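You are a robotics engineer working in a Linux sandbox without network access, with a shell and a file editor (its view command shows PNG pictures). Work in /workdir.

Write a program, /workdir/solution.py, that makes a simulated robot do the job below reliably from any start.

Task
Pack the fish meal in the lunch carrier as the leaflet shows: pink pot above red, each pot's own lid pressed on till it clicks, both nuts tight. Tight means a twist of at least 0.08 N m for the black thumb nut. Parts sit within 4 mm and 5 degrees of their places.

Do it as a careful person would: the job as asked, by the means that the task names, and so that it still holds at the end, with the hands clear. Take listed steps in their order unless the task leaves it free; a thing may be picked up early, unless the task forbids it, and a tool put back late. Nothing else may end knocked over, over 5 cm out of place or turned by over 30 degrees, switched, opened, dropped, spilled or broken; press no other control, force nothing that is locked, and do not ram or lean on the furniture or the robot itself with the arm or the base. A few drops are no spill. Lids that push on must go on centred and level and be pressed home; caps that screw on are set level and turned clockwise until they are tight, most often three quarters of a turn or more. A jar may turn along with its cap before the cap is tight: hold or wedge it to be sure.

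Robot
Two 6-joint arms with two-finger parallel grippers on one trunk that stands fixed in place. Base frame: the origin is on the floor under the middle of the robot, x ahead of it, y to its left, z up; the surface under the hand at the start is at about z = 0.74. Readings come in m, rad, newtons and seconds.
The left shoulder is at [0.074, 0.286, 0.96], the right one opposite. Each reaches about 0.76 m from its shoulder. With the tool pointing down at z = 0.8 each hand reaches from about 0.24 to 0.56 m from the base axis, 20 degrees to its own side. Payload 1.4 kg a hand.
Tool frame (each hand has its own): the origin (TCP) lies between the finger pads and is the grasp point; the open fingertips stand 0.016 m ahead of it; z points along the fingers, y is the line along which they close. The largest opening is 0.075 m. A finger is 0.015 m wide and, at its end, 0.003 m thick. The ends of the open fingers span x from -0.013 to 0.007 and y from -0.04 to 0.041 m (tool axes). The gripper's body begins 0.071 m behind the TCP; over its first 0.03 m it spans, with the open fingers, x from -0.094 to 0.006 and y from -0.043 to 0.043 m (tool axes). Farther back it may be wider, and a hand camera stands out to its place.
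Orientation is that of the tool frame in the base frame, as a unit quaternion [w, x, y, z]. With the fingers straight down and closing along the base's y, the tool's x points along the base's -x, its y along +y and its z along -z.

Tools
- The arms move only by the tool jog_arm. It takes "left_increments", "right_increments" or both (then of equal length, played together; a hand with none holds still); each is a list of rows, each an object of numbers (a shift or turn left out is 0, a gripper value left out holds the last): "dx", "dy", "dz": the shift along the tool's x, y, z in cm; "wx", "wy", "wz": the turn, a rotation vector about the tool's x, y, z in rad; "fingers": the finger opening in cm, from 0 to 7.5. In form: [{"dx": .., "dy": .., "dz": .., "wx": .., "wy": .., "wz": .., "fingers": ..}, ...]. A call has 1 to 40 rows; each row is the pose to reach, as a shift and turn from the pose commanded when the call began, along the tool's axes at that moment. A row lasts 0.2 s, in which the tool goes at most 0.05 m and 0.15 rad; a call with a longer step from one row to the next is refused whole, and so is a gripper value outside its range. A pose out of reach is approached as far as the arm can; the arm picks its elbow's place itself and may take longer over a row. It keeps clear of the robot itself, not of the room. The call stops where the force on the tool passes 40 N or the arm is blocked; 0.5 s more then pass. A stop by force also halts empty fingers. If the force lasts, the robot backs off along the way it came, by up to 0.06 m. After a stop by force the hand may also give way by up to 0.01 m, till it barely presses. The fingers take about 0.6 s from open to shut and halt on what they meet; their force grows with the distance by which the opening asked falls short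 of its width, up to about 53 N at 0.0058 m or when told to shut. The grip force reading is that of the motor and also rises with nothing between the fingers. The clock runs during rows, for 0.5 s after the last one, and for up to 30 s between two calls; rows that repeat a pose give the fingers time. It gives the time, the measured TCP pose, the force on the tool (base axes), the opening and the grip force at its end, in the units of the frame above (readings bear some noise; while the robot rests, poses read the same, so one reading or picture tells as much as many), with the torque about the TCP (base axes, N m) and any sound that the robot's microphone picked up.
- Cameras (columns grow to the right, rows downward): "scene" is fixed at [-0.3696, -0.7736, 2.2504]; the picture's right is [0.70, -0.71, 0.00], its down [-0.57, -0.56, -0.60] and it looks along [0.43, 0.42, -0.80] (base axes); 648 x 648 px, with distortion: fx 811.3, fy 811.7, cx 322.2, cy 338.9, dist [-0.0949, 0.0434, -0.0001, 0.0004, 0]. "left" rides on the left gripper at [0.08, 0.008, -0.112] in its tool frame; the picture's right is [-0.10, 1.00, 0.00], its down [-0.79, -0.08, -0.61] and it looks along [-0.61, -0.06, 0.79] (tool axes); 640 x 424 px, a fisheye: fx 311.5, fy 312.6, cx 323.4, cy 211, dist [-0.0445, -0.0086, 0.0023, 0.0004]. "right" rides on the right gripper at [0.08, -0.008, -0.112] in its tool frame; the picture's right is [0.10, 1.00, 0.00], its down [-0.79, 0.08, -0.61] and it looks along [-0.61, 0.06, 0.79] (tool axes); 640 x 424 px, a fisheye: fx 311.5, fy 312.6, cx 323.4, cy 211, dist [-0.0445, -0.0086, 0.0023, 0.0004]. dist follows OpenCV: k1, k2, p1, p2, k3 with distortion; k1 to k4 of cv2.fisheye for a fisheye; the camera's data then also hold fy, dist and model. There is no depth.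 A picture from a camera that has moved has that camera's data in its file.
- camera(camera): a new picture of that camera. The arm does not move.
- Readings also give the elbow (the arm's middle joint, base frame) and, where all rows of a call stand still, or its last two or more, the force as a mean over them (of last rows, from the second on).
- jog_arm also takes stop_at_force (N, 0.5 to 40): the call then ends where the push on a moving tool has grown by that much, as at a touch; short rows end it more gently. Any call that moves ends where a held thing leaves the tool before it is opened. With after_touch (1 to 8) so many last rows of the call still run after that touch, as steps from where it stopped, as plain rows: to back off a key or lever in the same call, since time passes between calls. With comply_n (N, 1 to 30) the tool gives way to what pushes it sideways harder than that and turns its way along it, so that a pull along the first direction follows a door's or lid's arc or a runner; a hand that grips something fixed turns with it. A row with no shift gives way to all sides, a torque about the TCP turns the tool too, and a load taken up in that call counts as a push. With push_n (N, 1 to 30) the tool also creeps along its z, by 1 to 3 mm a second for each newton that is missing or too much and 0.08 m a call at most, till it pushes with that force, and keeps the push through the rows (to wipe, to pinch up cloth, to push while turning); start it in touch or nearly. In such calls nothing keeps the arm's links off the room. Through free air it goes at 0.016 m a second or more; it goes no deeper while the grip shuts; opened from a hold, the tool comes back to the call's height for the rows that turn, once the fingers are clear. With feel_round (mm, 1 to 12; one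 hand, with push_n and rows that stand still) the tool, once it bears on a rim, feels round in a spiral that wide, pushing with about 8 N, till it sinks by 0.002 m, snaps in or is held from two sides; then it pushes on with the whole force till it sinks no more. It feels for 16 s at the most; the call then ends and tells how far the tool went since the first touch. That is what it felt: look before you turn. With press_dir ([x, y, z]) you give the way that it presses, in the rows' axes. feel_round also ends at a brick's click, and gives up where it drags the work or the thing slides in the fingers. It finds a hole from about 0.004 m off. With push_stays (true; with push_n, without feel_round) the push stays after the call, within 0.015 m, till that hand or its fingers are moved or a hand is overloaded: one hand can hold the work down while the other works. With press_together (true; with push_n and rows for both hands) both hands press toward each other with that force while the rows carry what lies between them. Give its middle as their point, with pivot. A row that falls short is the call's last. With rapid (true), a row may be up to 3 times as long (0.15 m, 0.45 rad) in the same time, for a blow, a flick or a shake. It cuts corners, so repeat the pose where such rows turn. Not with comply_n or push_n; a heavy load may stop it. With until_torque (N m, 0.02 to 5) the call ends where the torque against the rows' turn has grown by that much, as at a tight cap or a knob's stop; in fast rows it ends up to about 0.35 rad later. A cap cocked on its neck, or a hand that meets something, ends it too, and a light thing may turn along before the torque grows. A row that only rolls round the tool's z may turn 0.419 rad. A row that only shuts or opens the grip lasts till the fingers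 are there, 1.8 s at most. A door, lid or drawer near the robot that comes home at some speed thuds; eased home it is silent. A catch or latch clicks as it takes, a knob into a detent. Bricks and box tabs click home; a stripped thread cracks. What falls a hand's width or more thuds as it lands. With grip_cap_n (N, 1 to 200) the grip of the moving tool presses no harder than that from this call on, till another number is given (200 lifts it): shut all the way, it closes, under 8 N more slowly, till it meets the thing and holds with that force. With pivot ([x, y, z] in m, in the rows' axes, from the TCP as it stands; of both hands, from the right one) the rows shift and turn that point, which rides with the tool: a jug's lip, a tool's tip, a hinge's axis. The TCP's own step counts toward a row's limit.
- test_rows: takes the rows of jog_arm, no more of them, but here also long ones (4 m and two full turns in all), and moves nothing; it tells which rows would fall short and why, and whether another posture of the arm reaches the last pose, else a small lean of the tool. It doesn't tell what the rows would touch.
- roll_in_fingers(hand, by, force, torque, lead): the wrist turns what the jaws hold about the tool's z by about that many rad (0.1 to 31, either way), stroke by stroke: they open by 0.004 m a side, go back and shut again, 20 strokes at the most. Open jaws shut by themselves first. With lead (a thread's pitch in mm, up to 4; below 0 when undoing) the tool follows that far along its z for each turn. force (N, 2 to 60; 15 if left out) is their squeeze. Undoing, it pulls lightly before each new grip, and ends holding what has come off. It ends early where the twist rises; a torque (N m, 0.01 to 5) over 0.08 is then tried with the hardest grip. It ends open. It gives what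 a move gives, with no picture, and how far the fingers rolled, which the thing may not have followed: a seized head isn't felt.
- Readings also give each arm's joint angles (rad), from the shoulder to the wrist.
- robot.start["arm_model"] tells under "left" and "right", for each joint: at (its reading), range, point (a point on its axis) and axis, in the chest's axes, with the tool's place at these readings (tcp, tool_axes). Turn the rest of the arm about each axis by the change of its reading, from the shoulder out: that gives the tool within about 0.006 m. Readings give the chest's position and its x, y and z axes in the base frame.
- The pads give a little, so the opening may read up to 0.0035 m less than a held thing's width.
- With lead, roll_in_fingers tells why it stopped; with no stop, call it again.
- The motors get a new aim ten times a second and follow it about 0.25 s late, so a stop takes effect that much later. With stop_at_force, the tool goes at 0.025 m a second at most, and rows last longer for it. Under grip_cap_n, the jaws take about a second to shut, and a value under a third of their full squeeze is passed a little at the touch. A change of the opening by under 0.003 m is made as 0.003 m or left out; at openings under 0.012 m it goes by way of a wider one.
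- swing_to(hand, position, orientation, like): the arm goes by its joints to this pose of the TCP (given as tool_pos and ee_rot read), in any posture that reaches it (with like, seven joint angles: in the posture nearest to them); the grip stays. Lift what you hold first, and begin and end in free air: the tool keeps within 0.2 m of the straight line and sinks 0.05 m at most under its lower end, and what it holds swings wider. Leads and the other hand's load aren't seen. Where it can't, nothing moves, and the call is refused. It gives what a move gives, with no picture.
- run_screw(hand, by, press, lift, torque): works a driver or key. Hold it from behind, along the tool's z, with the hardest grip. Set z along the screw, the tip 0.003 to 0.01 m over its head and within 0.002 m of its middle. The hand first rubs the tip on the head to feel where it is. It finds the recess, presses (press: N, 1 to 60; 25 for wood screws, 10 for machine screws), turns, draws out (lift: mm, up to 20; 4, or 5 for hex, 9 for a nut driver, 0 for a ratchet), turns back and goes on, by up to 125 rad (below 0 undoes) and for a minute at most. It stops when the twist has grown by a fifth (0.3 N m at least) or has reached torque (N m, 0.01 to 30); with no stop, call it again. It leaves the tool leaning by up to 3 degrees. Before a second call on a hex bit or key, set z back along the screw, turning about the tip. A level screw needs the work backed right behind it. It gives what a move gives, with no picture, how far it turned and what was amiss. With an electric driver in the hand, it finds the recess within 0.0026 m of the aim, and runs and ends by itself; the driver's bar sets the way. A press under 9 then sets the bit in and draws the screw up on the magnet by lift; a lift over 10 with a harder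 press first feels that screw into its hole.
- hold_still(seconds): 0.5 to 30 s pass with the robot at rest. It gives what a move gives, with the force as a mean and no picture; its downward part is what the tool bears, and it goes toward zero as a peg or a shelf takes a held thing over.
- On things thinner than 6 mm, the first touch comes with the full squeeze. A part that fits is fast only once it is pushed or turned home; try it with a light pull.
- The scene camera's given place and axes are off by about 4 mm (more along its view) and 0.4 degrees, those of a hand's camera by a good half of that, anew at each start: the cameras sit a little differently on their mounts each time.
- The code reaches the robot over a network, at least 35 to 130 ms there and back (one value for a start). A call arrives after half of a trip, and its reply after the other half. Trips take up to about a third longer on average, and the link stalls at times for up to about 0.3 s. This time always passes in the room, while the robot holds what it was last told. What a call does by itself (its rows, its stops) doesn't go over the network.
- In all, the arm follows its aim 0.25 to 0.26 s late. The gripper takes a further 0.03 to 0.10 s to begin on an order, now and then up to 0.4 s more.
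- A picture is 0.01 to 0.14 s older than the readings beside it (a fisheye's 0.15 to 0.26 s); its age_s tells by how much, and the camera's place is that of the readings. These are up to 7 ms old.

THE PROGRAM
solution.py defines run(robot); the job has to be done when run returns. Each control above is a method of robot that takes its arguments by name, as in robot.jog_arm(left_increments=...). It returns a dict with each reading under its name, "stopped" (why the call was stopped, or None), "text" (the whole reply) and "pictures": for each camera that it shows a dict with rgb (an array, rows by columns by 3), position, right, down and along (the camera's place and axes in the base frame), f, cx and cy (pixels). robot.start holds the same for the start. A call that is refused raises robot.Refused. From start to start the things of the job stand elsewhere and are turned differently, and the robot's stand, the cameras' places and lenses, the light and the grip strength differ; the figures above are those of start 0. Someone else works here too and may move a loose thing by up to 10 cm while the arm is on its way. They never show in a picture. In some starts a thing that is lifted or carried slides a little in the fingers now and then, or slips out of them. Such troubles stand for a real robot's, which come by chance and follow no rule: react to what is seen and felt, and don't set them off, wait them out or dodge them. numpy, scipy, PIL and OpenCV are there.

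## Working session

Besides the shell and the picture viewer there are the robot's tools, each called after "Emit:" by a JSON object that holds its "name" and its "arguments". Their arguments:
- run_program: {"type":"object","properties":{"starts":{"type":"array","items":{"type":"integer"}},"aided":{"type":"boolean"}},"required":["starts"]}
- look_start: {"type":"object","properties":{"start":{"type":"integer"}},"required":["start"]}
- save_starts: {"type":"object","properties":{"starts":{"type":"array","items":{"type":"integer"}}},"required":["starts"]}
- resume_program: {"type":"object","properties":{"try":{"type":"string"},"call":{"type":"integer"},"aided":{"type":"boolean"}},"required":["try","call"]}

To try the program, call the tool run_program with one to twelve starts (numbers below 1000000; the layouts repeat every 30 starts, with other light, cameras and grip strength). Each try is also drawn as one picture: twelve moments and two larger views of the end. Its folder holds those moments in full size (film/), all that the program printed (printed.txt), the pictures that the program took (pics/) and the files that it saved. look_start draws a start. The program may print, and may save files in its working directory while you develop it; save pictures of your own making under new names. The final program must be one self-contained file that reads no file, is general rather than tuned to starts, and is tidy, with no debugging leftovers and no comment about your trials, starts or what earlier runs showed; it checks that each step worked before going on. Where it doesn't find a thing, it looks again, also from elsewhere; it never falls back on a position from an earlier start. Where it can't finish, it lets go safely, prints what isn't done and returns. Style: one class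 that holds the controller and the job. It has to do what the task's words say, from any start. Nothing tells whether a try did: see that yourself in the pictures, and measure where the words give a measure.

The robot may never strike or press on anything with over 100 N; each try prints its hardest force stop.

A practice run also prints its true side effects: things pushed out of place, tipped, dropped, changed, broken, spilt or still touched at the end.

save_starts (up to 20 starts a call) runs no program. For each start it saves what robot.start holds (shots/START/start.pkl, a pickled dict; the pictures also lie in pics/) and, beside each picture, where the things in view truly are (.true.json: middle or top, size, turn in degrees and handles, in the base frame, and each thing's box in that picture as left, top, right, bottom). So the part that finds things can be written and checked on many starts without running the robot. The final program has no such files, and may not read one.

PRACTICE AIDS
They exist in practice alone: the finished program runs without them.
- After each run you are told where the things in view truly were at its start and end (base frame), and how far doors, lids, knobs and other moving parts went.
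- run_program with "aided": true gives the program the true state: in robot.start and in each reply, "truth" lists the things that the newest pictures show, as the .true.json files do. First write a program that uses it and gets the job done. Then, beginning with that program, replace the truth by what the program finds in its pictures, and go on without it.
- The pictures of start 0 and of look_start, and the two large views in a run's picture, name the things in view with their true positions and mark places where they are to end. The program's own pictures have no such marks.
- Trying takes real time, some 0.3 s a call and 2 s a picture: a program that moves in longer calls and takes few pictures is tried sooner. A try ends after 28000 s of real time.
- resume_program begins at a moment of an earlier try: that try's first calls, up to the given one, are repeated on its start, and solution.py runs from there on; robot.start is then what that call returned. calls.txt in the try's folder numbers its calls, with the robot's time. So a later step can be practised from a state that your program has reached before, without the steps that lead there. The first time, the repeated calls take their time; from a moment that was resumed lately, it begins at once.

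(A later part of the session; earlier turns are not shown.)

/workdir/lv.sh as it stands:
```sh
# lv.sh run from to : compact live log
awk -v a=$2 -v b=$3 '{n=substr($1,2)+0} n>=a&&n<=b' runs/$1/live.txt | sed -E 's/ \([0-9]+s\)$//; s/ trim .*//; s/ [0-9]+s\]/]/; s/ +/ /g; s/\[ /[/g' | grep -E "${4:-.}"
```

Emit:
{"name": "run_program", "arguments": {"starts": [14,15,16,17,18,19,35,62,69,31], "aided": true}}

```text
start 14: the program ran to its end; ended at 2150 s after 1731 calls; force stops 0; side effects: none; picture: runs/023_start14/film.png
truly, at the start (base frame, m): carrier frame middle [0.411, -0.109, 0.833], turned -177.0 degrees; rice tier middle [0.472, 0.322, 0.769], turned -49.0 degrees; cup tier middle [0.462, 0.18, 0.769], turned -49.0 degrees; cup tier middle [0.313, 0.333, 0.769], turned -49.0 degrees; red dip pot middle [0.528, -0.466, 0.76], turned 14.0 degrees; yellow dip pot middle [0.615, -0.334, 0.756], turned 44.0 degrees; pink dip pot middle [0.462, -0.469, 0.76], turned -90.0 degrees; green dip pot middle [0.503, -0.35, 0.76], turned 8.0 degrees; round carrier cover middle [0.302, 0.192, 0.754], turned -94.0 degrees; carrier handle middle [0.277, -0.33, 0.765], turned -90.0 degrees; red dip lid middle [0.367, -0.336, 0.749], turned -90.0 degrees; yellow dip lid middle [0.367, -0.469, 0.749], turned -90.0 degrees; pink dip lid middle [0.412, -0.27, 0.749], turned -90.0 degrees; green dip lid middle [0.412, -0.403, 0.749], turned -90.0 degrees; black thumb nut middle [0.309, -0.47, 0.751], turned -90.0 degrees; black thumb nut middle [0.262, -0.501, 0.752], turned -9.0 degrees
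truly, at the end (base frame, m): carrier frame middle [0.343, -0.003, 0.833], turned 128.0 degrees; rice tier middle [0.344, -0.003, 0.773], turned -52.0 degrees; cup tier middle [0.343, -0.003, 0.865], turned -53.0 degrees; cup tier middle [0.343, -0.002, 0.819], turned -52.0 degrees; round carrier cover middle [0.344, -0.003, 0.896], turned -116.0 degrees; carrier handle middle [0.344, -0.002, 0.928], turned -52.0 degrees; black thumb nut middle [0.299, 0.054, 0.919], turned 59.0 degrees; black thumb nut middle [0.387, -0.06, 0.919], turned 154.0 degrees; left lunch tray middle [0.387, 0.257, 0.745], turned -94.0 degrees; right lunch tray middle [0.392, -0.37, 0.745], turned -90.0 degrees
[402 437s] Trying again: the red lid is not where it was
[1682 2077s] Trying again: stopped in row 2 (left hand): the held thing left the tool; the commanded pose is now the measured one
[1731 2150s] The lunch carrier is packed.
[1731 2150s] real 3751 cpu 199 mem 302

start 15: the program ran to its end; ended at 2039 s after 1769 calls; force stops 0; side effects: none; picture: runs/023_start15/film.png
truly, at the start (base frame, m): carrier frame middle [0.501, 0.069, 0.833], turned -119.0 degrees; rice tier middle [0.509, 0.497, 0.769], turned -40.0 degrees; cup tier middle [0.521, 0.356, 0.769], turned -40.0 degrees; cup tier middle [0.349, 0.484, 0.769], turned -40.0 degrees; red dip pot middle [0.546, -0.26, 0.76], turned -91.0 degrees; yellow dip pot middle [0.74, -0.233, 0.756], turned -176.0 degrees; pink dip pot middle [0.501, -0.326, 0.76], turned -91.0 degrees; green dip pot middle [0.502, -0.193, 0.76], turned -90.0 degrees; round carrier cover middle [0.361, 0.342, 0.754], turned -85.0 degrees; carrier handle middle [0.281, -0.179, 0.765], turned -94.0 degrees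; red dip lid middle [0.407, -0.192, 0.749], turned -91.0 degrees; yellow dip lid middle [0.406, -0.325, 0.749], turned -91.0 degrees; pink dip lid middle [0.453, -0.126, 0.749], turned -90.0 degrees; green dip lid middle [0.451, -0.259, 0.749], turned -91.0 degrees; black thumb nut middle [0.367, -0.253, 0.751], turned 156.0 degrees; black thumb nut middle [0.299, -0.354, 0.752], turned 12.0 degrees
truly, at the end (base frame, m): carrier frame middle [0.351, 0.018, 0.833], turned -42.0 degrees; rice tier middle [0.352, 0.019, 0.773], turned -42.0 degrees; cup tier middle [0.352, 0.019, 0.865], turned -42.0 degrees; cup tier middle [0.352, 0.019, 0.819], turned -42.0 degrees; round carrier cover middle [0.351, 0.019, 0.896], turned -136.0 degrees; carrier handle middle [0.351, 0.018, 0.928], turned -41.0 degrees; black thumb nut middle [0.404, -0.03, 0.919], turned 134.0 degrees; black thumb nut middle [0.297, 0.066, 0.919], turned 33.0 degrees; right lunch tray middle [0.432, -0.226, 0.745], turned -90.0 degrees; left lunch tray middle [0.435, 0.42, 0.745], turned -85.0 degrees
[288 322s] Trying again: a pose is out of reach
[1769 2039s] The lunch carrier is packed.
[1769 2039s] real 3762 cpu 203 mem 303

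start 16: the program ran to its end; ended at 3045 s after 3004 calls; force stops 0; side effects: carrier nut is still touched; picture: runs/023_start16/film.png
truly, at the start (base frame, m): carrier frame middle [0.416, 0.04, 0.833], turned 146.0 degrees; rice tier middle [0.455, 0.415, 0.769], turned -46.0 degrees; cup tier middle [0.453, 0.273, 0.769], turned -46.0 degrees; cup tier middle [0.295, 0.417, 0.769], turned -46.0 degrees; red dip pot middle [0.507, -0.303, 0.76], turned -90.0 degrees; yellow dip pot middle [0.658, -0.248, 0.756], turned -29.0 degrees; pink dip pot middle [0.462, -0.369, 0.76], turned -90.0 degrees; green dip pot middle [0.493, -0.221, 0.76], turned -19.0 degrees; round carrier cover middle [0.293, 0.275, 0.754], turned -91.0 degrees; carrier handle middle [0.277, -0.23, 0.765], turned -90.0 degrees; red dip lid middle [0.34, -0.281, 0.749], turned -76.0 degrees; yellow dip lid middle [0.375, -0.385, 0.749], turned 154.0 degrees; pink dip lid middle [0.412, -0.17, 0.749], turned -90.0 degrees; green dip lid middle [0.412, -0.303, 0.749], turned -90.0 degrees; black thumb nut middle [0.302, -0.393, 0.751], turned 138.0 degrees; black thumb nut middle [0.254, -0.393, 0.751], turned -178.0 degrees
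truly, at the end (base frame, m): carrier frame middle [0.349, 0.004, 0.833], turned 123.0 degrees; rice tier middle [0.351, 0.004, 0.773], turned -57.0 degrees; cup tier middle [0.35, 0.005, 0.865], turned -57.0 degrees; cup tier middle [0.35, 0.005, 0.819], turned -57.0 degrees; round carrier cover middle [0.351, 0.006, 0.896], turned -98.0 degrees; carrier handle middle [0.35, 0.005, 0.928], turned 123.0 degrees; black thumb nut middle [0.311, 0.065, 0.919], turned -34.0 degrees; black thumb nut middle [0.389, -0.056, 0.918], turned 178.0 degrees; left lunch tray middle [0.374, 0.345, 0.745], turned -91.0 degrees; right lunch tray middle [0.392, -0.27, 0.745], turned -90.0 degrees; lunch carrier leaflet middle [0.663, 0.105, 0.873], turned -93.0 degrees
[1330 1286s] Trying again: the handle does not go in
[1627 1531s] Trying again: the handle does not go in
[1941 1783s] Trying again: the handle does not go in
[2553 2537s] Trying again: the black nut is not where it was
[2601 2627s] Trying again: the black nut is not where it was
[2692 2731s] Trying again: the black nut is not where it was
[3004 3045s] Trying again: the fingers missed the nut
[3004 3045s] HALT
[3004 3045s] real 5790 cpu 387 mem 301

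start 17: the program ran to its end; ended at 5081 s after 3565 calls; force stops 0; side effects: none; picture: runs/023_start17/film.png
truly, at the start (base frame, m): carrier frame middle [0.522, 0.062, 0.833], turned -130.0 degrees; rice tier middle [0.572, 0.429, 0.769], turned -47.0 degrees; cup tier middle [0.566, 0.287, 0.769], turned -47.0 degrees; cup tier middle [0.412, 0.436, 0.769], turned -47.0 degrees; red dip pot middle [0.596, -0.245, 0.76], turned -90.0 degrees; yellow dip pot middle [0.595, -0.112, 0.76], turned -90.0 degrees; pink dip pot middle [0.607, -0.312, 0.76], turned -24.0 degrees; green dip pot middle [0.551, -0.179, 0.76], turned -90.0 degrees; round carrier cover middle [0.406, 0.294, 0.754], turned -92.0 degrees; carrier handle middle [0.393, -0.17, 0.765], turned -97.0 degrees; red dip lid middle [0.456, -0.18, 0.749], turned -90.0 degrees; yellow dip lid middle [0.457, -0.313, 0.749], turned -90.0 degrees; pink dip lid middle [0.5, -0.113, 0.749], turned -90.0 degrees; green dip lid middle [0.501, -0.246, 0.749], turned -90.0 degrees; black thumb nut middle [0.634, -0.189, 0.751], turned 68.0 degrees; black thumb nut middle [0.327, -0.172, 0.751], turned -119.0 degrees
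truly, at the end (base frame, m): carrier frame middle [0.342, 0.009, 0.833], turned -75.0 degrees; rice tier middle [0.343, 0.009, 0.773], turned -75.0 degrees; cup tier middle [0.343, 0.009, 0.865], turned -75.0 degrees; cup tier middle [0.343, 0.009, 0.819], turned -75.0 degrees; round carrier cover middle [0.343, 0.01, 0.896], turned -165.0 degrees; carrier handle middle [0.342, 0.01, 0.928], turned -75.0 degrees; black thumb nut middle [0.36, -0.061, 0.919], turned 119.0 degrees; black thumb nut middle [0.324, 0.079, 0.919], turned -58.0 degrees; right lunch tray middle [0.48, -0.216, 0.745], turned -89.0 degrees; left lunch tray middle [0.489, 0.362, 0.745], turned -92.0 degrees; lunch carrier leaflet middle [0.77, 0.08, 0.873], turned -90.0 degrees
[1864 2218s] Trying again: the nut does not get tight
[2247 2849s] Trying again: the nut does not get tight
[2612 3448s] Trying again: stopped in row 6 (left hand): the held thing left the tool; the commanded pose is now the measured one
[2782 3726s] Trying again: stopped in row 6 (left hand): the held thing left the tool; the commanded pose is now the measured one
[3144 4327s] Trying again: the nut does not get tight
[3260 4514s] Trying again: stopped in row 6 (left hand): the held thing left the tool; the commanded pose is now the measured one
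[3565 5080s] Trying again: the nut does not get tight
[3565 5080s] HALT
[3565 5080s] real 9085 cpu 313 mem 302

start 18: the program ran to its end; ended at 2099 s after 1795 calls; force stops 0; side effects: none; picture: runs/023_start18/film.png
truly, at the start (base frame, m): carrier frame middle [0.422, 0.122, 0.833], turned -120.0 degrees; rice tier middle [0.472, 0.498, 0.769], turned -52.0 degrees; cup tier middle [0.456, 0.357, 0.769], turned -52.0 degrees; cup tier middle [0.313, 0.516, 0.769], turned -52.0 degrees; red dip pot middle [0.529, -0.273, 0.76], turned -153.0 degrees; yellow dip pot middle [0.507, -0.057, 0.76], turned 159.0 degrees; pink dip pot middle [0.453, -0.283, 0.76], turned 8.0 degrees; green dip pot middle [0.502, -0.182, 0.76], turned 1.0 degrees; round carrier cover middle [0.297, 0.375, 0.754], turned -97.0 degrees; carrier handle middle [0.277, -0.13, 0.765], turned -90.0 degrees; red dip lid middle [0.333, -0.144, 0.749], turned -170.0 degrees; yellow dip lid middle [0.367, -0.27, 0.749], turned -90.0 degrees; pink dip lid middle [0.412, -0.07, 0.749], turned -90.0 degrees; green dip lid middle [0.412, -0.203, 0.749], turned -90.0 degrees; black thumb nut middle [0.324, -0.212, 0.751], turned -69.0 degrees; black thumb nut middle [0.255, -0.25, 0.751], turned -178.0 degrees
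truly, at the end (base frame, m): carrier frame middle [0.33, 0.068, 0.833], turned -44.0 degrees; rice tier middle [0.331, 0.068, 0.773], turned -44.0 degrees; cup tier middle [0.33, 0.069, 0.865], turned -44.0 degrees; cup tier middle [0.331, 0.069, 0.819], turned 136.0 degrees; round carrier cover middle [0.33, 0.068, 0.896], turned -160.0 degrees; carrier handle middle [0.33, 0.069, 0.928], turned -43.0 degrees; black thumb nut middle [0.278, 0.118, 0.919], turned -7.0 degrees; black thumb nut middle [0.382, 0.018, 0.919], turned -108.0 degrees; left lunch tray middle [0.385, 0.437, 0.745], turned -97.0 degrees; right lunch tray middle [0.392, -0.17, 0.745], turned -90.0 degrees; lunch carrier leaflet middle [0.67, 0.13, 0.873], turned -90.0 degrees
[426 445s] Trying again: the red lid is not where it was
[1795 2099s] The lunch carrier is packed.
[1795 2099s] real 3778 cpu 200 mem 302

start 19: the program ran to its end; ended at 2094 s after 1831 calls; force stops 0; side effects: none; picture: runs/023_start19/film.png
truly, at the start (base frame, m): carrier frame middle [0.555, 0.052, 0.833], turned -54.0 degrees; rice tier middle [0.562, 0.439, 0.769], turned -48.0 degrees; cup tier middle [0.555, 0.297, 0.769], turned -48.0 degrees; cup tier middle [0.402, 0.448, 0.769], turned -48.0 degrees; red dip pot middle [0.622, -0.206, 0.76], turned 26.0 degrees; yellow dip pot middle [0.602, -0.126, 0.76], turned -93.0 degrees; pink dip pot middle [0.57, -0.303, 0.76], turned -172.0 degrees; green dip pot middle [0.554, -0.191, 0.76], turned -93.0 degrees; round carrier cover middle [0.395, 0.306, 0.754], turned -93.0 degrees; carrier handle middle [0.369, -0.176, 0.765], turned -93.0 degrees; red dip lid middle [0.459, -0.186, 0.749], turned -93.0 degrees; yellow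 dip lid middle [0.453, -0.319, 0.749], turned -93.0 degrees; pink dip lid middle [0.507, -0.122, 0.749], turned -93.0 degrees; green dip lid middle [0.501, -0.255, 0.749], turned -93.0 degrees; black thumb nut middle [0.364, -0.35, 0.752], turned 51.0 degrees; black thumb nut middle [0.342, -0.292, 0.751], turned -100.0 degrees
truly, at the end (base frame, m): carrier frame middle [0.348, 0.022, 0.833], turned -44.0 degrees; rice tier middle [0.349, 0.022, 0.773], turned -44.0 degrees; cup tier middle [0.348, 0.023, 0.865], turned -44.0 degrees; cup tier middle [0.348, 0.023, 0.819], turned -44.0 degrees; round carrier cover middle [0.348, 0.022, 0.896], turned -127.0 degrees; carrier handle middle [0.348, 0.022, 0.928], turned -43.0 degrees; black thumb nut middle [0.4, -0.028, 0.919], turned 128.0 degrees; black thumb nut middle [0.296, 0.071, 0.919], turned 16.0 degrees; left lunch tray middle [0.479, 0.373, 0.745], turned -93.0 degrees; right lunch tray middle [0.483, -0.221, 0.745], turned -93.0 degrees
[269 301s] Trying again: the yellow pot is not where it was
[1831 2094s] The lunch carrier is packed.
[1831 2094s] real 3904 cpu 205 mem 300

start 35: the program ran to its end; ended at 1981 s after 1748 calls; force stops 0; side effects: none; picture: runs/023_start35/film.png
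truly, at the start (base frame, m): carrier frame middle [0.418, -0.028, 0.833], turned 169.0 degrees; rice tier middle [0.472, 0.401, 0.769], turned -45.0 degrees; cup tier middle [0.472, 0.259, 0.769], turned -45.0 degrees; cup tier middle [0.312, 0.401, 0.769], turned -45.0 degrees; red dip pot middle [0.518, -0.32, 0.76], turned -92.0 degrees; yellow dip pot middle [0.493, -0.194, 0.76], turned -88.0 degrees; pink dip pot middle [0.456, -0.395, 0.76], turned -88.0 degrees; green dip pot middle [0.451, -0.262, 0.76], turned -88.0 degrees; round carrier cover middle [0.312, 0.259, 0.754], turned -90.0 degrees; carrier handle middle [0.266, -0.262, 0.765], turned -88.0 degrees; red dip lid middle [0.356, -0.265, 0.749], turned -88.0 degrees; yellow dip lid middle [0.361, -0.398, 0.749], turned -88.0 degrees; pink dip lid middle [0.398, -0.197, 0.749], turned -88.0 degrees; green dip lid middle [0.403, -0.33, 0.749], turned -88.0 degrees; black thumb nut middle [0.225, -0.285, 0.752], turned 103.0 degrees; black thumb nut middle [0.225, -0.356, 0.752], turned -70.0 degrees
truly, at the end (base frame, m): carrier frame middle [0.363, 0.0, 0.833], turned 116.0 degrees; rice tier middle [0.363, 0.0, 0.773], turned -64.0 degrees; cup tier middle [0.364, 0.001, 0.865], turned -64.0 degrees; cup tier middle [0.364, 0.001, 0.819], turned -64.0 degrees; round carrier cover middle [0.364, 0.001, 0.896], turned -114.0 degrees; carrier handle middle [0.363, 0.001, 0.928], turned 117.0 degrees; black thumb nut middle [0.331, 0.065, 0.919], turned -110.0 degrees; black thumb nut middle [0.395, -0.064, 0.919], turned -24.0 degrees; left lunch tray middle [0.392, 0.33, 0.745], turned -90.0 degrees; right lunch tray middle [0.383, -0.298, 0.745], turned -88.0 degrees
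[1748 1981s] The lunch carrier is packed.
[1748 1981s] real 3564 cpu 197 mem 302

start 62: the program ran to its end; ended at 2441 s after 2072 calls; force stops 0; side effects: none; picture: runs/023_start62/film.png
truly, at the start (base frame, m): carrier frame middle [0.548, -0.025, 0.833], turned 88.0 degrees; rice tier middle [0.558, 0.376, 0.769], turned -46.0 degrees; cup tier middle [0.555, 0.234, 0.769], turned -46.0 degrees; cup tier middle [0.398, 0.379, 0.769], turned -46.0 degrees; red dip pot middle [0.607, -0.303, 0.76], turned -90.0 degrees; yellow dip pot middle [0.76, -0.256, 0.756], turned -172.0 degrees; pink dip pot middle [0.562, -0.369, 0.76], turned -90.0 degrees; green dip pot middle [0.609, -0.238, 0.76], turned -5.0 degrees; round carrier cover middle [0.395, 0.237, 0.754], turned -91.0 degrees; carrier handle middle [0.377, -0.23, 0.765], turned -90.0 degrees; red dip lid middle [0.467, -0.236, 0.749], turned -90.0 degrees; yellow dip lid middle [0.48, -0.383, 0.749], turned -134.0 degrees; pink dip lid middle [0.512, -0.17, 0.749], turned -90.0 degrees; green dip lid middle [0.512, -0.303, 0.749], turned -90.0 degrees; black thumb nut middle [0.633, -0.399, 0.751], turned 118.0 degrees; black thumb nut middle [0.539, -0.224, 0.751], turned 174.0 degrees
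truly, at the end (base frame, m): carrier frame middle [0.334, -0.002, 0.833], turned 125.0 degrees; rice tier middle [0.336, -0.002, 0.773], turned -55.0 degrees; cup tier middle [0.335, -0.002, 0.865], turned -55.0 degrees; cup tier middle [0.335, -0.002, 0.819], turned -55.0 degrees; round carrier cover middle [0.335, -0.002, 0.896], turned -137.0 degrees; carrier handle middle [0.335, -0.001, 0.928], turned -55.0 degrees; black thumb nut middle [0.376, -0.061, 0.919], turned -110.0 degrees; black thumb nut middle [0.293, 0.057, 0.919], turned -125.0 degrees; left lunch tray middle [0.476, 0.306, 0.745], turned -91.0 degrees; right lunch tray middle [0.491, -0.27, 0.745], turned -90.0 degrees
[611 646s] Trying again: the yellow lid is not where it was
[2072 2441s] The lunch carrier is packed.
[2072 2441s] real 4234 cpu 233 mem 302

start 69: the program ran to its end; ended at 2158 s after 1829 calls; force stops 0; side effects: none; picture: runs/023_start69/film.png
truly, at the start (base frame, m): carrier frame middle [0.482, 0.088, 0.833], turned 94.0 degrees; rice tier middle [0.463, 0.453, 0.769], turned -44.0 degrees; cup tier middle [0.467, 0.311, 0.769], turned -44.0 degrees; cup tier middle [0.304, 0.449, 0.769], turned -44.0 degrees; red dip pot middle [0.53, -0.249, 0.76], turned -162.0 degrees; yellow dip pot middle [0.507, -0.07, 0.76], turned -90.0 degrees; pink dip pot middle [0.462, -0.27, 0.76], turned -90.0 degrees; green dip pot middle [0.462, -0.137, 0.76], turned -90.0 degrees; round carrier cover middle [0.307, 0.307, 0.754], turned -89.0 degrees; carrier handle middle [0.277, -0.13, 0.765], turned -90.0 degrees; red dip lid middle [0.367, -0.137, 0.749], turned -90.0 degrees; yellow dip lid middle [0.299, -0.272, 0.749], turned 88.0 degrees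; pink dip lid middle [0.412, -0.07, 0.749], turned -90.0 degrees; green dip lid middle [0.412, -0.203, 0.749], turned -90.0 degrees; black thumb nut middle [0.209, -0.152, 0.747], turned 110.0 degrees; black thumb nut middle [0.543, -0.144, 0.751], turned 105.0 degrees
truly, at the end (base frame, m): carrier frame middle [0.334, 0.062, 0.833], turned 121.0 degrees; rice tier middle [0.335, 0.062, 0.773], turned -59.0 degrees; cup tier middle [0.335, 0.062, 0.865], turned -60.0 degrees; cup tier middle [0.335, 0.063, 0.819], turned -59.0 degrees; round carrier cover middle [0.334, 0.061, 0.896], turned -139.0 degrees; carrier handle middle [0.334, 0.06, 0.928], turned -59.0 degrees; black thumb nut middle [0.297, 0.124, 0.919], turned -174.0 degrees; black thumb nut middle [0.371, 0.0, 0.919], turned 171.0 degrees; left lunch tray middle [0.385, 0.38, 0.745], turned -89.0 degrees; right lunch tray middle [0.392, -0.17, 0.745], turned -90.0 degrees; lunch carrier leaflet middle [0.67, 0.13, 0.873], turned -90.0 degrees
[1464 1606s] Trying again: stopped in row 3 (left hand): the held thing left the tool; the commanded pose is now the measured one
[1829 2158s] The lunch carrier is packed.
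[1829 2158s] real 3834 cpu 200 mem 303

start 31: the program ran to its end; ended at 2018 s after 1693 calls; force stops 0; side effects: none; picture: runs/023_start31/film.png
truly, at the start (base frame, m): carrier frame middle [0.542, 0.012, 0.833], turned -177.0 degrees; rice tier middle [0.557, 0.437, 0.769], turned -43.0 degrees; cup tier middle [0.562, 0.295, 0.769], turned -43.0 degrees; cup tier middle [0.397, 0.432, 0.769], turned -43.0 degrees; red dip pot middle [0.607, -0.303, 0.76], turned -90.0 degrees; yellow dip pot middle [0.607, -0.17, 0.76], turned -90.0 degrees; pink dip pot middle [0.562, -0.37, 0.76], turned -90.0 degrees; green dip pot middle [0.562, -0.237, 0.76], turned -90.0 degrees; round carrier cover middle [0.402, 0.29, 0.754], turned -88.0 degrees; carrier handle middle [0.377, -0.23, 0.765], turned -90.0 degrees; red dip lid middle [0.467, -0.237, 0.749], turned -90.0 degrees; yellow dip lid middle [0.467, -0.37, 0.749], turned -90.0 degrees; pink dip lid middle [0.512, -0.17, 0.749], turned -90.0 degrees; green dip lid middle [0.512, -0.303, 0.749], turned -90.0 degrees; black thumb nut middle [0.307, -0.286, 0.747], turned 16.0 degrees; black thumb nut middle [0.333, -0.396, 0.752], turned -68.0 degrees
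truly, at the end (base frame, m): carrier frame middle [0.348, 0.006, 0.833], turned 131.0 degrees; rice tier middle [0.349, 0.006, 0.773], turned -49.0 degrees; cup tier middle [0.348, 0.007, 0.865], turned -49.0 degrees; cup tier middle [0.348, 0.007, 0.819], turned -49.0 degrees; round carrier cover middle [0.349, 0.006, 0.896], turned -138.0 degrees; carrier handle middle [0.348, 0.005, 0.928], turned -49.0 degrees; black thumb nut middle [0.395, -0.048, 0.919], turned 6.0 degrees; black thumb nut middle [0.3, 0.06, 0.919], turned 114.0 degrees; left lunch tray middle [0.479, 0.364, 0.745], turned -88.0 degrees; right lunch tray middle [0.492, -0.27, 0.745], turned -90.0 degrees
[650 662s] Trying again: the green pot is not where it was
[1693 2018s] The lunch carrier is packed.
[1693 2018s] real 3528 cpu 194 mem 302
```

```bash
cd /workdir && cp -r parts tmp/parts_023 && cat t37.py && sh lv.sh 023_start17 1380 1900 | cut -c1-210 | head -150
```

```text
import sys
from dv import *
from devrun import records
run,a,b=sys.argv[1],int(sys.argv[2]),int(sys.argv[3]); hand=sys.argv[4]
line=''
R=[r for r in records(run) if r['kind']=='call' and a<=r['n']<=b+1]
for r,nx in zip(R,R[1:]):
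    if r['control']=='jog_arm':
        k=[v for x,v in r['args'].items() if x.endswith('increments')][0]
        q,_,aim,trim,load,width=r['arms'][hand]; sent=nx['arms'][hand][1]
        d=inverse(forward(hand,sent)[0])@forward(hand,q)[0]
        if 'fingers' in k[1]:
            if k[1]['fingers']==0: print(line); line=f"{r['n']} w{width*1e3:.1f} f{r['reply'][hand+'_grasp_force']:.0f} [{d[0,3]*1e3:.1f} {d[1,3]*1e3:.1f} {d[2,3]*1e3:.1f}]"
            else: line+=' open'
        elif k[0]>1:
            line+=f" | {(q-sent)[5]*10*SIDE[hand]:.2f} T{r['reply'][hand+'_ft_torque'][2]:.2f} [{d[0,3]*1e3:.1f} {d[1,3]*1e3:.1f}]"
        if r['extra']: line+=str(r['extra'])[:60]
print(line)
[1381] look l #301 black nut sup 0.33 moved [2.8 1.7 0.5] -0.5 z 912.1 tilt 0.8 || T [9.4 6.3 0.6] tilt 0
[1383] grip 24.8 force 13.2
[1388] look l #303 black nut sup 0.34 moved [1.2 1.2 1.1] -0.2 z 912.5 tilt 1.1 || T [8.8 6.8 1. ] tilt 0
[1390] grip 25.3 force 14.3
[1396] grip 25.3 force 14.1
[1401] look l #305 black nut sup 0.32 moved [4.3 2.5 -0.1] -1.2 z 911.9 tilt 0.9 || T [8.9 6.3 0.4] tilt 0
[1403] grip 25.3 force 15.0
[1409] look l #307 black nut sup 0.33 moved [3.9 1.1 1. ] -1.4 z 912.1 tilt 0.9 || T [9.9 5.9 0.6] tilt 0
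[1411] grip 25.3 force 13.5
[1418] steer 4 calls True [0.1 -0.2 -2.7] [-0.1 -0.2 0. ] F [1.4 -0.7 0.2]
[1418] STEP 22 fit_part nut black real 2707
[1421] plan black nut right [644. -181.] cost 3.1 pitch 33 hd 0 -> 90
[1424] look r #309 black nut sup 0.38 moved [-0.3 -1.9 0.5] -0.0 z 745.3 tilt 2.3 || T [10.4 6. 1.8] tilt 0
[1426] home 2 calls [-0.8 1.2 0.4] [-0. 0.2 0.2]
[1427] look r #310 black nut sup 0.36 moved [1.1 -0.1 -0.5] -0.0 z 744.8 tilt 1.1 || T [11.3 5.9 1.3] tilt 0
[1431] steer 4 calls True [-0.5 -0.2 -0.4] [-0. 0.1 -0.1] F [-1.1 0.1 0.6]
[1432] home 1 calls [-0.5 -0.3 -0.2] [0.1 0.1 -0. ]
[1433] look r #311 black nut sup 0.39 moved [0.1 0.4 0.2] -0.0 z 745.0 tilt 0.5 || T [11.3 6.3 1.5] tilt 0
[1434] grip 24.8 force 16.3
[1436] look r #312 - sup 0.45 | held 0.45 [-1.1 -0.2 0.2] [0.4 -0. -0.5] tilt 0.9
[1439] look r #313 frame sup 0.37 moved [0. 2.6 2.2] -1.0 z 742.4 tilt 0.4 | held 0.48 [0.8 0. -1.4] [-0.3 0.1 0.2] tilt 0.8 miss [4.2 -3.1 23.8] side 5.2 || T [8.7 7.8 2.9] tilt 0 rel [0.9 -1.3 -0.6] htilt 0
[1442] home 3 calls [1. -0. 0.2] [0.2 -0.1 0.2]
[1443] steer 1 calls True [1.2 -0.6 2.5] [0.2 -0.1 0.2] F [1.7 1.5 1.6]
[1444] home 1 calls [-0.2 0.1 1.3] [0.1 -0.3 -0.2]
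[1446] look r #315 frame sup 0.37 moved [1.1 0.8 0.2] -0.3 z 742.7 tilt 0.3 | held 0.46 [-0. -0. 0.1] [0. 0.1 -0. ] tilt 0.3 miss [-0.2 0.2 22. ] side 0.2 || T [9.4 8.3 3.2] tilt 0 rel [-0.3 -1.6 -0.3] htilt 1
[1447] steer 1 calls True [-0.9 0.3 1.6] [0.1 -0.3 0.2] F [0.7 0.4 -1.1]
[1448] home 1 calls [-0.2 -0.1 1.6] [0.1 -0.1 -0.3]
[1450] look r #317 frame sup 0.36 moved [-0.9 -1.4 0.1] 0.3 z 742.7 tilt 0.5 | held 0.47 [0.1 0.1 -0.1] [-0.1 0.1 0.1] tilt 0.0 miss [-0.5 1. 17.9] side 1.1 || T [9.1 7. 3.2] tilt 0 rel [0.2 -1.6 -0.7] htilt 1
[1451] steer 1 calls True [-1. -0.1 1.9] [-0.1 0.1 -0.5] F [0.5 0.4 0.8]
[1454] home 3 calls [-0.1 -0.1 1.6] [0.1 -0.1 0.1]
[1456] look r #319 frame sup 0.37 moved [0.2 -0.4 -0.2] 0.1 z 742.6 tilt 0.7 | held 0.48 [-0. -0. -0.] [0.1 -0.3 -0.1] tilt 0.4 miss [-0.7 1. 15.1] side 1.2 || T [9.4 6.2 3.1] tilt 0 rel [0.3 -1.9 -0.7] htilt 1
[1457] steer 1 calls True [-0.5 0.7 1.3] [0.4 -0.2 -0.1] F [-0.3 -0.7 0.3]
[1461] home 4 calls [0.4 -0.4 -1.3] [-0.2 0. -0.1]
[1463] look r #321 frame sup 0.37 moved [0.2 0.3 0.2] -0.3 z 742.8 tilt 0.5 | held 0.43 [-0.2 -0. 0.3] [0.1 -0.2 -0. ] tilt 0.1 miss [1. -0.5 11.2] side 1.1 || T [9.4 6.7 3.3] tilt 0 rel [0.5 -1.4 -0.5] htilt 1
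[1464] steer 1 calls True [0.5 -0.2 -1.8] [-0. 0.2 -0.1] F [0.8 0.3 0.1]
[1466] home 2 calls [0.1 -0.3 -1.3] [-0. 0. -0.1]
[1468] look r #323 frame sup 0.37 moved [-0.2 -0.3 -0.1] 0.2 z 742.7 tilt 0.3 | held 0.45 [-0.3 0. 0.4] [-0.1 0. 0.1] tilt 0.1 miss [0.4 -0.5 11.3] side 0.6 || T [9. 6.8 3.2] tilt 0 rel [-0.1 -0.9 -1.1] htilt 0
[1474] steer 6 calls True [-0. -0.1 3.5] [0.3 -0.2 0.2] F [0.1 -0.1 0.3]
[1478] steer 4 calls True [0.1 0.1 8. ] [0.1 -0.2 -0.2] F [0.1 -1.3 3.8]
[1480] look r #325 frame sup 0.37 moved [-0.3 0.7 -0.4] 0.4 z 742.3 tilt 0.4 | held 0.44 [0.2 -0. -0.1] [0. 0.2 -0. ] tilt 0.2 miss [-0. -1.1 -0.6] side 1.1 || T [7.7 7.4 2.8] tilt 0 rel [1.9 -1.1 -1. ] htilt 0
[1487] steer 5 calls True [0. -0.4 -2.7] [-0.1 0.1 0.1] F [0.3 -0.5 0.1]
[1489] look r #327 black nut sup 0.48 moved [-0.2 0.8 -0.1] -0.2 z 919.9 tilt 1.4 || T [9.1 6.2 2.4] tilt 0
[1489] STEP 23 tighten_nut black nut real 2832
[1495] look l #329 black nut sup 0.38 moved [3.4 -1.1 -3.9] -0.1 z 917.7 tilt 0.4 || T [10.7 5.7 0.2] tilt 0
[1499] home 4 calls [0.8 -0.2 0.6] [-0.1 -0. -0. ]
[1503] steer 4 calls True [-0.4 -0.4 -3.5] [0. 0.1 0.1] F [3.5 -3.6 1.3]
[1511] look l #331 black nut sup 0.36 moved [-0.6 -0.1 0.2] -0.6 z 918.8 tilt 1.5 || T [9. 6.1 1.3] tilt 0
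[1513] grip 25.3 force 15.1
[1518] grip 25.3 force 14.9
[1523] grip 25.3 force 12.8
[1529] look l #333 black nut sup 0.36 moved [4.7 1.4 0.3] -0.8 z 918.1 tilt 1.2 || T [10.9 5.2 0.6] tilt 0
[1531] grip 25.3 force 14.9
[1536] grip 25.1 force 14.4
[1541] grip 25.3 force 14.1
[1547] look l #335 black nut sup 0.37 moved [1.8 3. 0.1] -0.8 z 917.6 tilt 1.4 || T [9.9 5.4 1.1] tilt 0
[1549] grip 25.3 force 14.5
[1554] grip 25.3 force 14.6
[1559] grip 25.3 force 14.4
[1565] look l #337 black nut sup 0.37 moved [3. 2.7 -0.3] -0.2 z 916.8 tilt 1.4 || T [10.4 5.1 0.3] tilt 0
[1567] grip 25.1 force 14.4
[1572] grip 25.1 force 14.4
[1577] grip 25.1 force 14.6
[1583] look l #339 black nut sup 0.38 moved [3.6 3.1 -0.7] -0.6 z 915.2 tilt 1.4 || T [11.1 6.8 -0.3] tilt 0
[1585] grip 25.1 force 14.7
[1590] grip 24.8 force 14.2
[1595] grip 25.1 force 14.8
[1601] look l #341 black nut sup 0.37 moved [3.9 1.9 0.6] -0.1 z 915.9 tilt 1.5 || T [10.8 5.2 0.4] tilt 0
[1603] grip 24.8 force 14.6
[1608] grip 24.8 force 14.6
[1613] grip 24.8 force 13.2
[1619] look l #343 black nut sup 0.36 moved [2.8 3.2 -0.4] -0.3 z 915.0 tilt 1.4 || T [10.4 5.8 0.5] tilt 0
[1621] grip 24.8 force 15.3
[1626] grip 24.8 force 15.6
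[1631] grip 24.8 force 14.4
[1637] look l #345 black nut sup 0.37 moved [2.5 1.9 0.9] -0.4 z 915.4 tilt 1.2 || T [9.2 5.2 0.9] tilt 0
[1639] grip 24.8 force 14.0
[1644] grip 24.8 force 15.2
[1649] grip 24.8 force 15.3
[1655] look l #347 black nut sup 0.37 moved [3. 2.6 -1.2] -0.6 z 914.0 tilt 1.4 || T [10.2 5.8 0.4] tilt 0
[1657] grip 24.8 force 13.5
[1662] grip 24.8 force 15.5
[1667] grip 24.8 force 14.9
[1673] look l #349 black nut sup 0.38 moved [3.7 1.8 -1. ] -0.6 z 912.8 tilt 1.6 || T [11. 5.6 -0.7] tilt 0
[1675] grip 24.8 force 15.4
[1680] grip 24.8 force 16.1
[1685] grip 24.6 force 14.9
[1691] look l #351 black nut sup 0.37 moved [4.8 3. 0.4] 0.0 z 913.4 tilt 1.2 || T [11.9 6.6 0.9] tilt 0
[1693] grip 24.8 force 14.8
[1698] grip 24.8 force 15.4
[1703] grip 24.6 force 15.1
[1709] look l #353 black nut sup 0.36 moved [1.9 1.5 -0.4] -0.5 z 912.1 tilt 1.6 || T [10.1 6.7 -0.4] tilt 0
[1711] grip 24.8 force 15.2
[1716] grip 24.8 force 14.5
[1721] grip 24.8 force 16.7
[1727] look l #355 black nut sup 0.37 moved [4.6 2.5 1.3] 0.0 z 912.8 tilt 1.7 || T [10.6 6. 1.3] tilt 0
[1729] grip 24.6 force 14.3
[1734] grip 24.8 force 15.3
[1739] grip 24.8 force 14.4
[1745] look l #357 black nut sup 0.36 moved [3. 4.3 -0.3] 0.1 z 912.3 tilt 0.6 || T [10.9 6.5 0.8] tilt 0
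[1747] grip 24.8 force 14.9
[1752] grip 24.8 force 14.2
[1757] grip 24.6 force 14.1
[1763] look l #359 black nut sup 0.37 moved [1.4 0.3 1.2] -0.8 z 912.8 tilt 1.2 || T [10.5 6.1 1.2] tilt 0
[1765] grip 24.6 force 13.9
[1770] grip 24.6 force 13.3
[1775] grip 24.8 force 13.5
[1781] look l #361 black nut sup 0.38 moved [0.3 3.5 1.1] -0.5 z 912.7 tilt 1.0 || T [10.2 6.7 1.2] tilt 0
[1783] grip 24.8 force 13.6
[1788] grip 24.8 force 14.8
[1793] grip 24.8 force 14.7
[1799] look l #363 black nut sup 0.37 moved [3.3 3.1 -0.3] -0.0 z 911.6 tilt 1.4 || T [11.3 7. 0.1] tilt 0
[1801] grip 24.8 force 12.7
[1806] grip 24.6 force 14.3
[1811] grip 24.6 force 14.0
[1817] look l #365 black nut sup 0.36 moved [4.4 2.4 0.4] -0.2 z 911.8 tilt 1.2 || T [10.9 5.8 0.3] tilt 0
[1819] grip 24.6 force 14.6
[1824] grip 24.8 force 14.3
[1829] grip 24.6 force 14.7
[1835] look l #367 black nut sup 0.37 moved [1.8 3. 0.2] 0.5 z 911.4 tilt 0.7 || T [10.6 6.7 -0.1] tilt 0
[1837] grip 24.6 force 14.7
[1842] grip 24.6 force 15.0
[1847] grip 24.8 force 14.3
[1853] look l #369 black nut sup 0.36 moved [2. 1.1 0.8] 0.1 z 912.1 tilt 0.5 || T [9.8 6.9 0.6] tilt 0
[1855] grip 24.6 force 14.8
[1860] grip 24.8 force 16.2
[1864] Trying again: the nut does not get tight
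[1871] look l #371 black nut sup 0.39 moved [1.1 1.6 1.4] -0.6 z 913.0 tilt 1.0 || T [9. 6.4 1.5] tilt 0
[1874] home 3 calls [0.3 -0. -1.4] [-0.1 -0. 0. ]
[1878] steer 4 calls True [-0.3 0.9 1. ] [-0. 0.1 0. ] F [-0.4 0.3 -0.5]
[1886] look l #373 black nut sup 0.37 moved [5. -0.6 -1.2] -0.0 z 912.5 tilt 1.7 || T [11. 5.9 1. ] tilt 0
[1888] grip 24.8 force 15.0
[1894] look l #375 black nut sup 0.37 moved [1.9 3.2 0.9] -0.6 z 912.4 tilt 1.5 || T [11.1 5.6 0.9] tilt 0
[1896] grip 24.8 force 12.7
```

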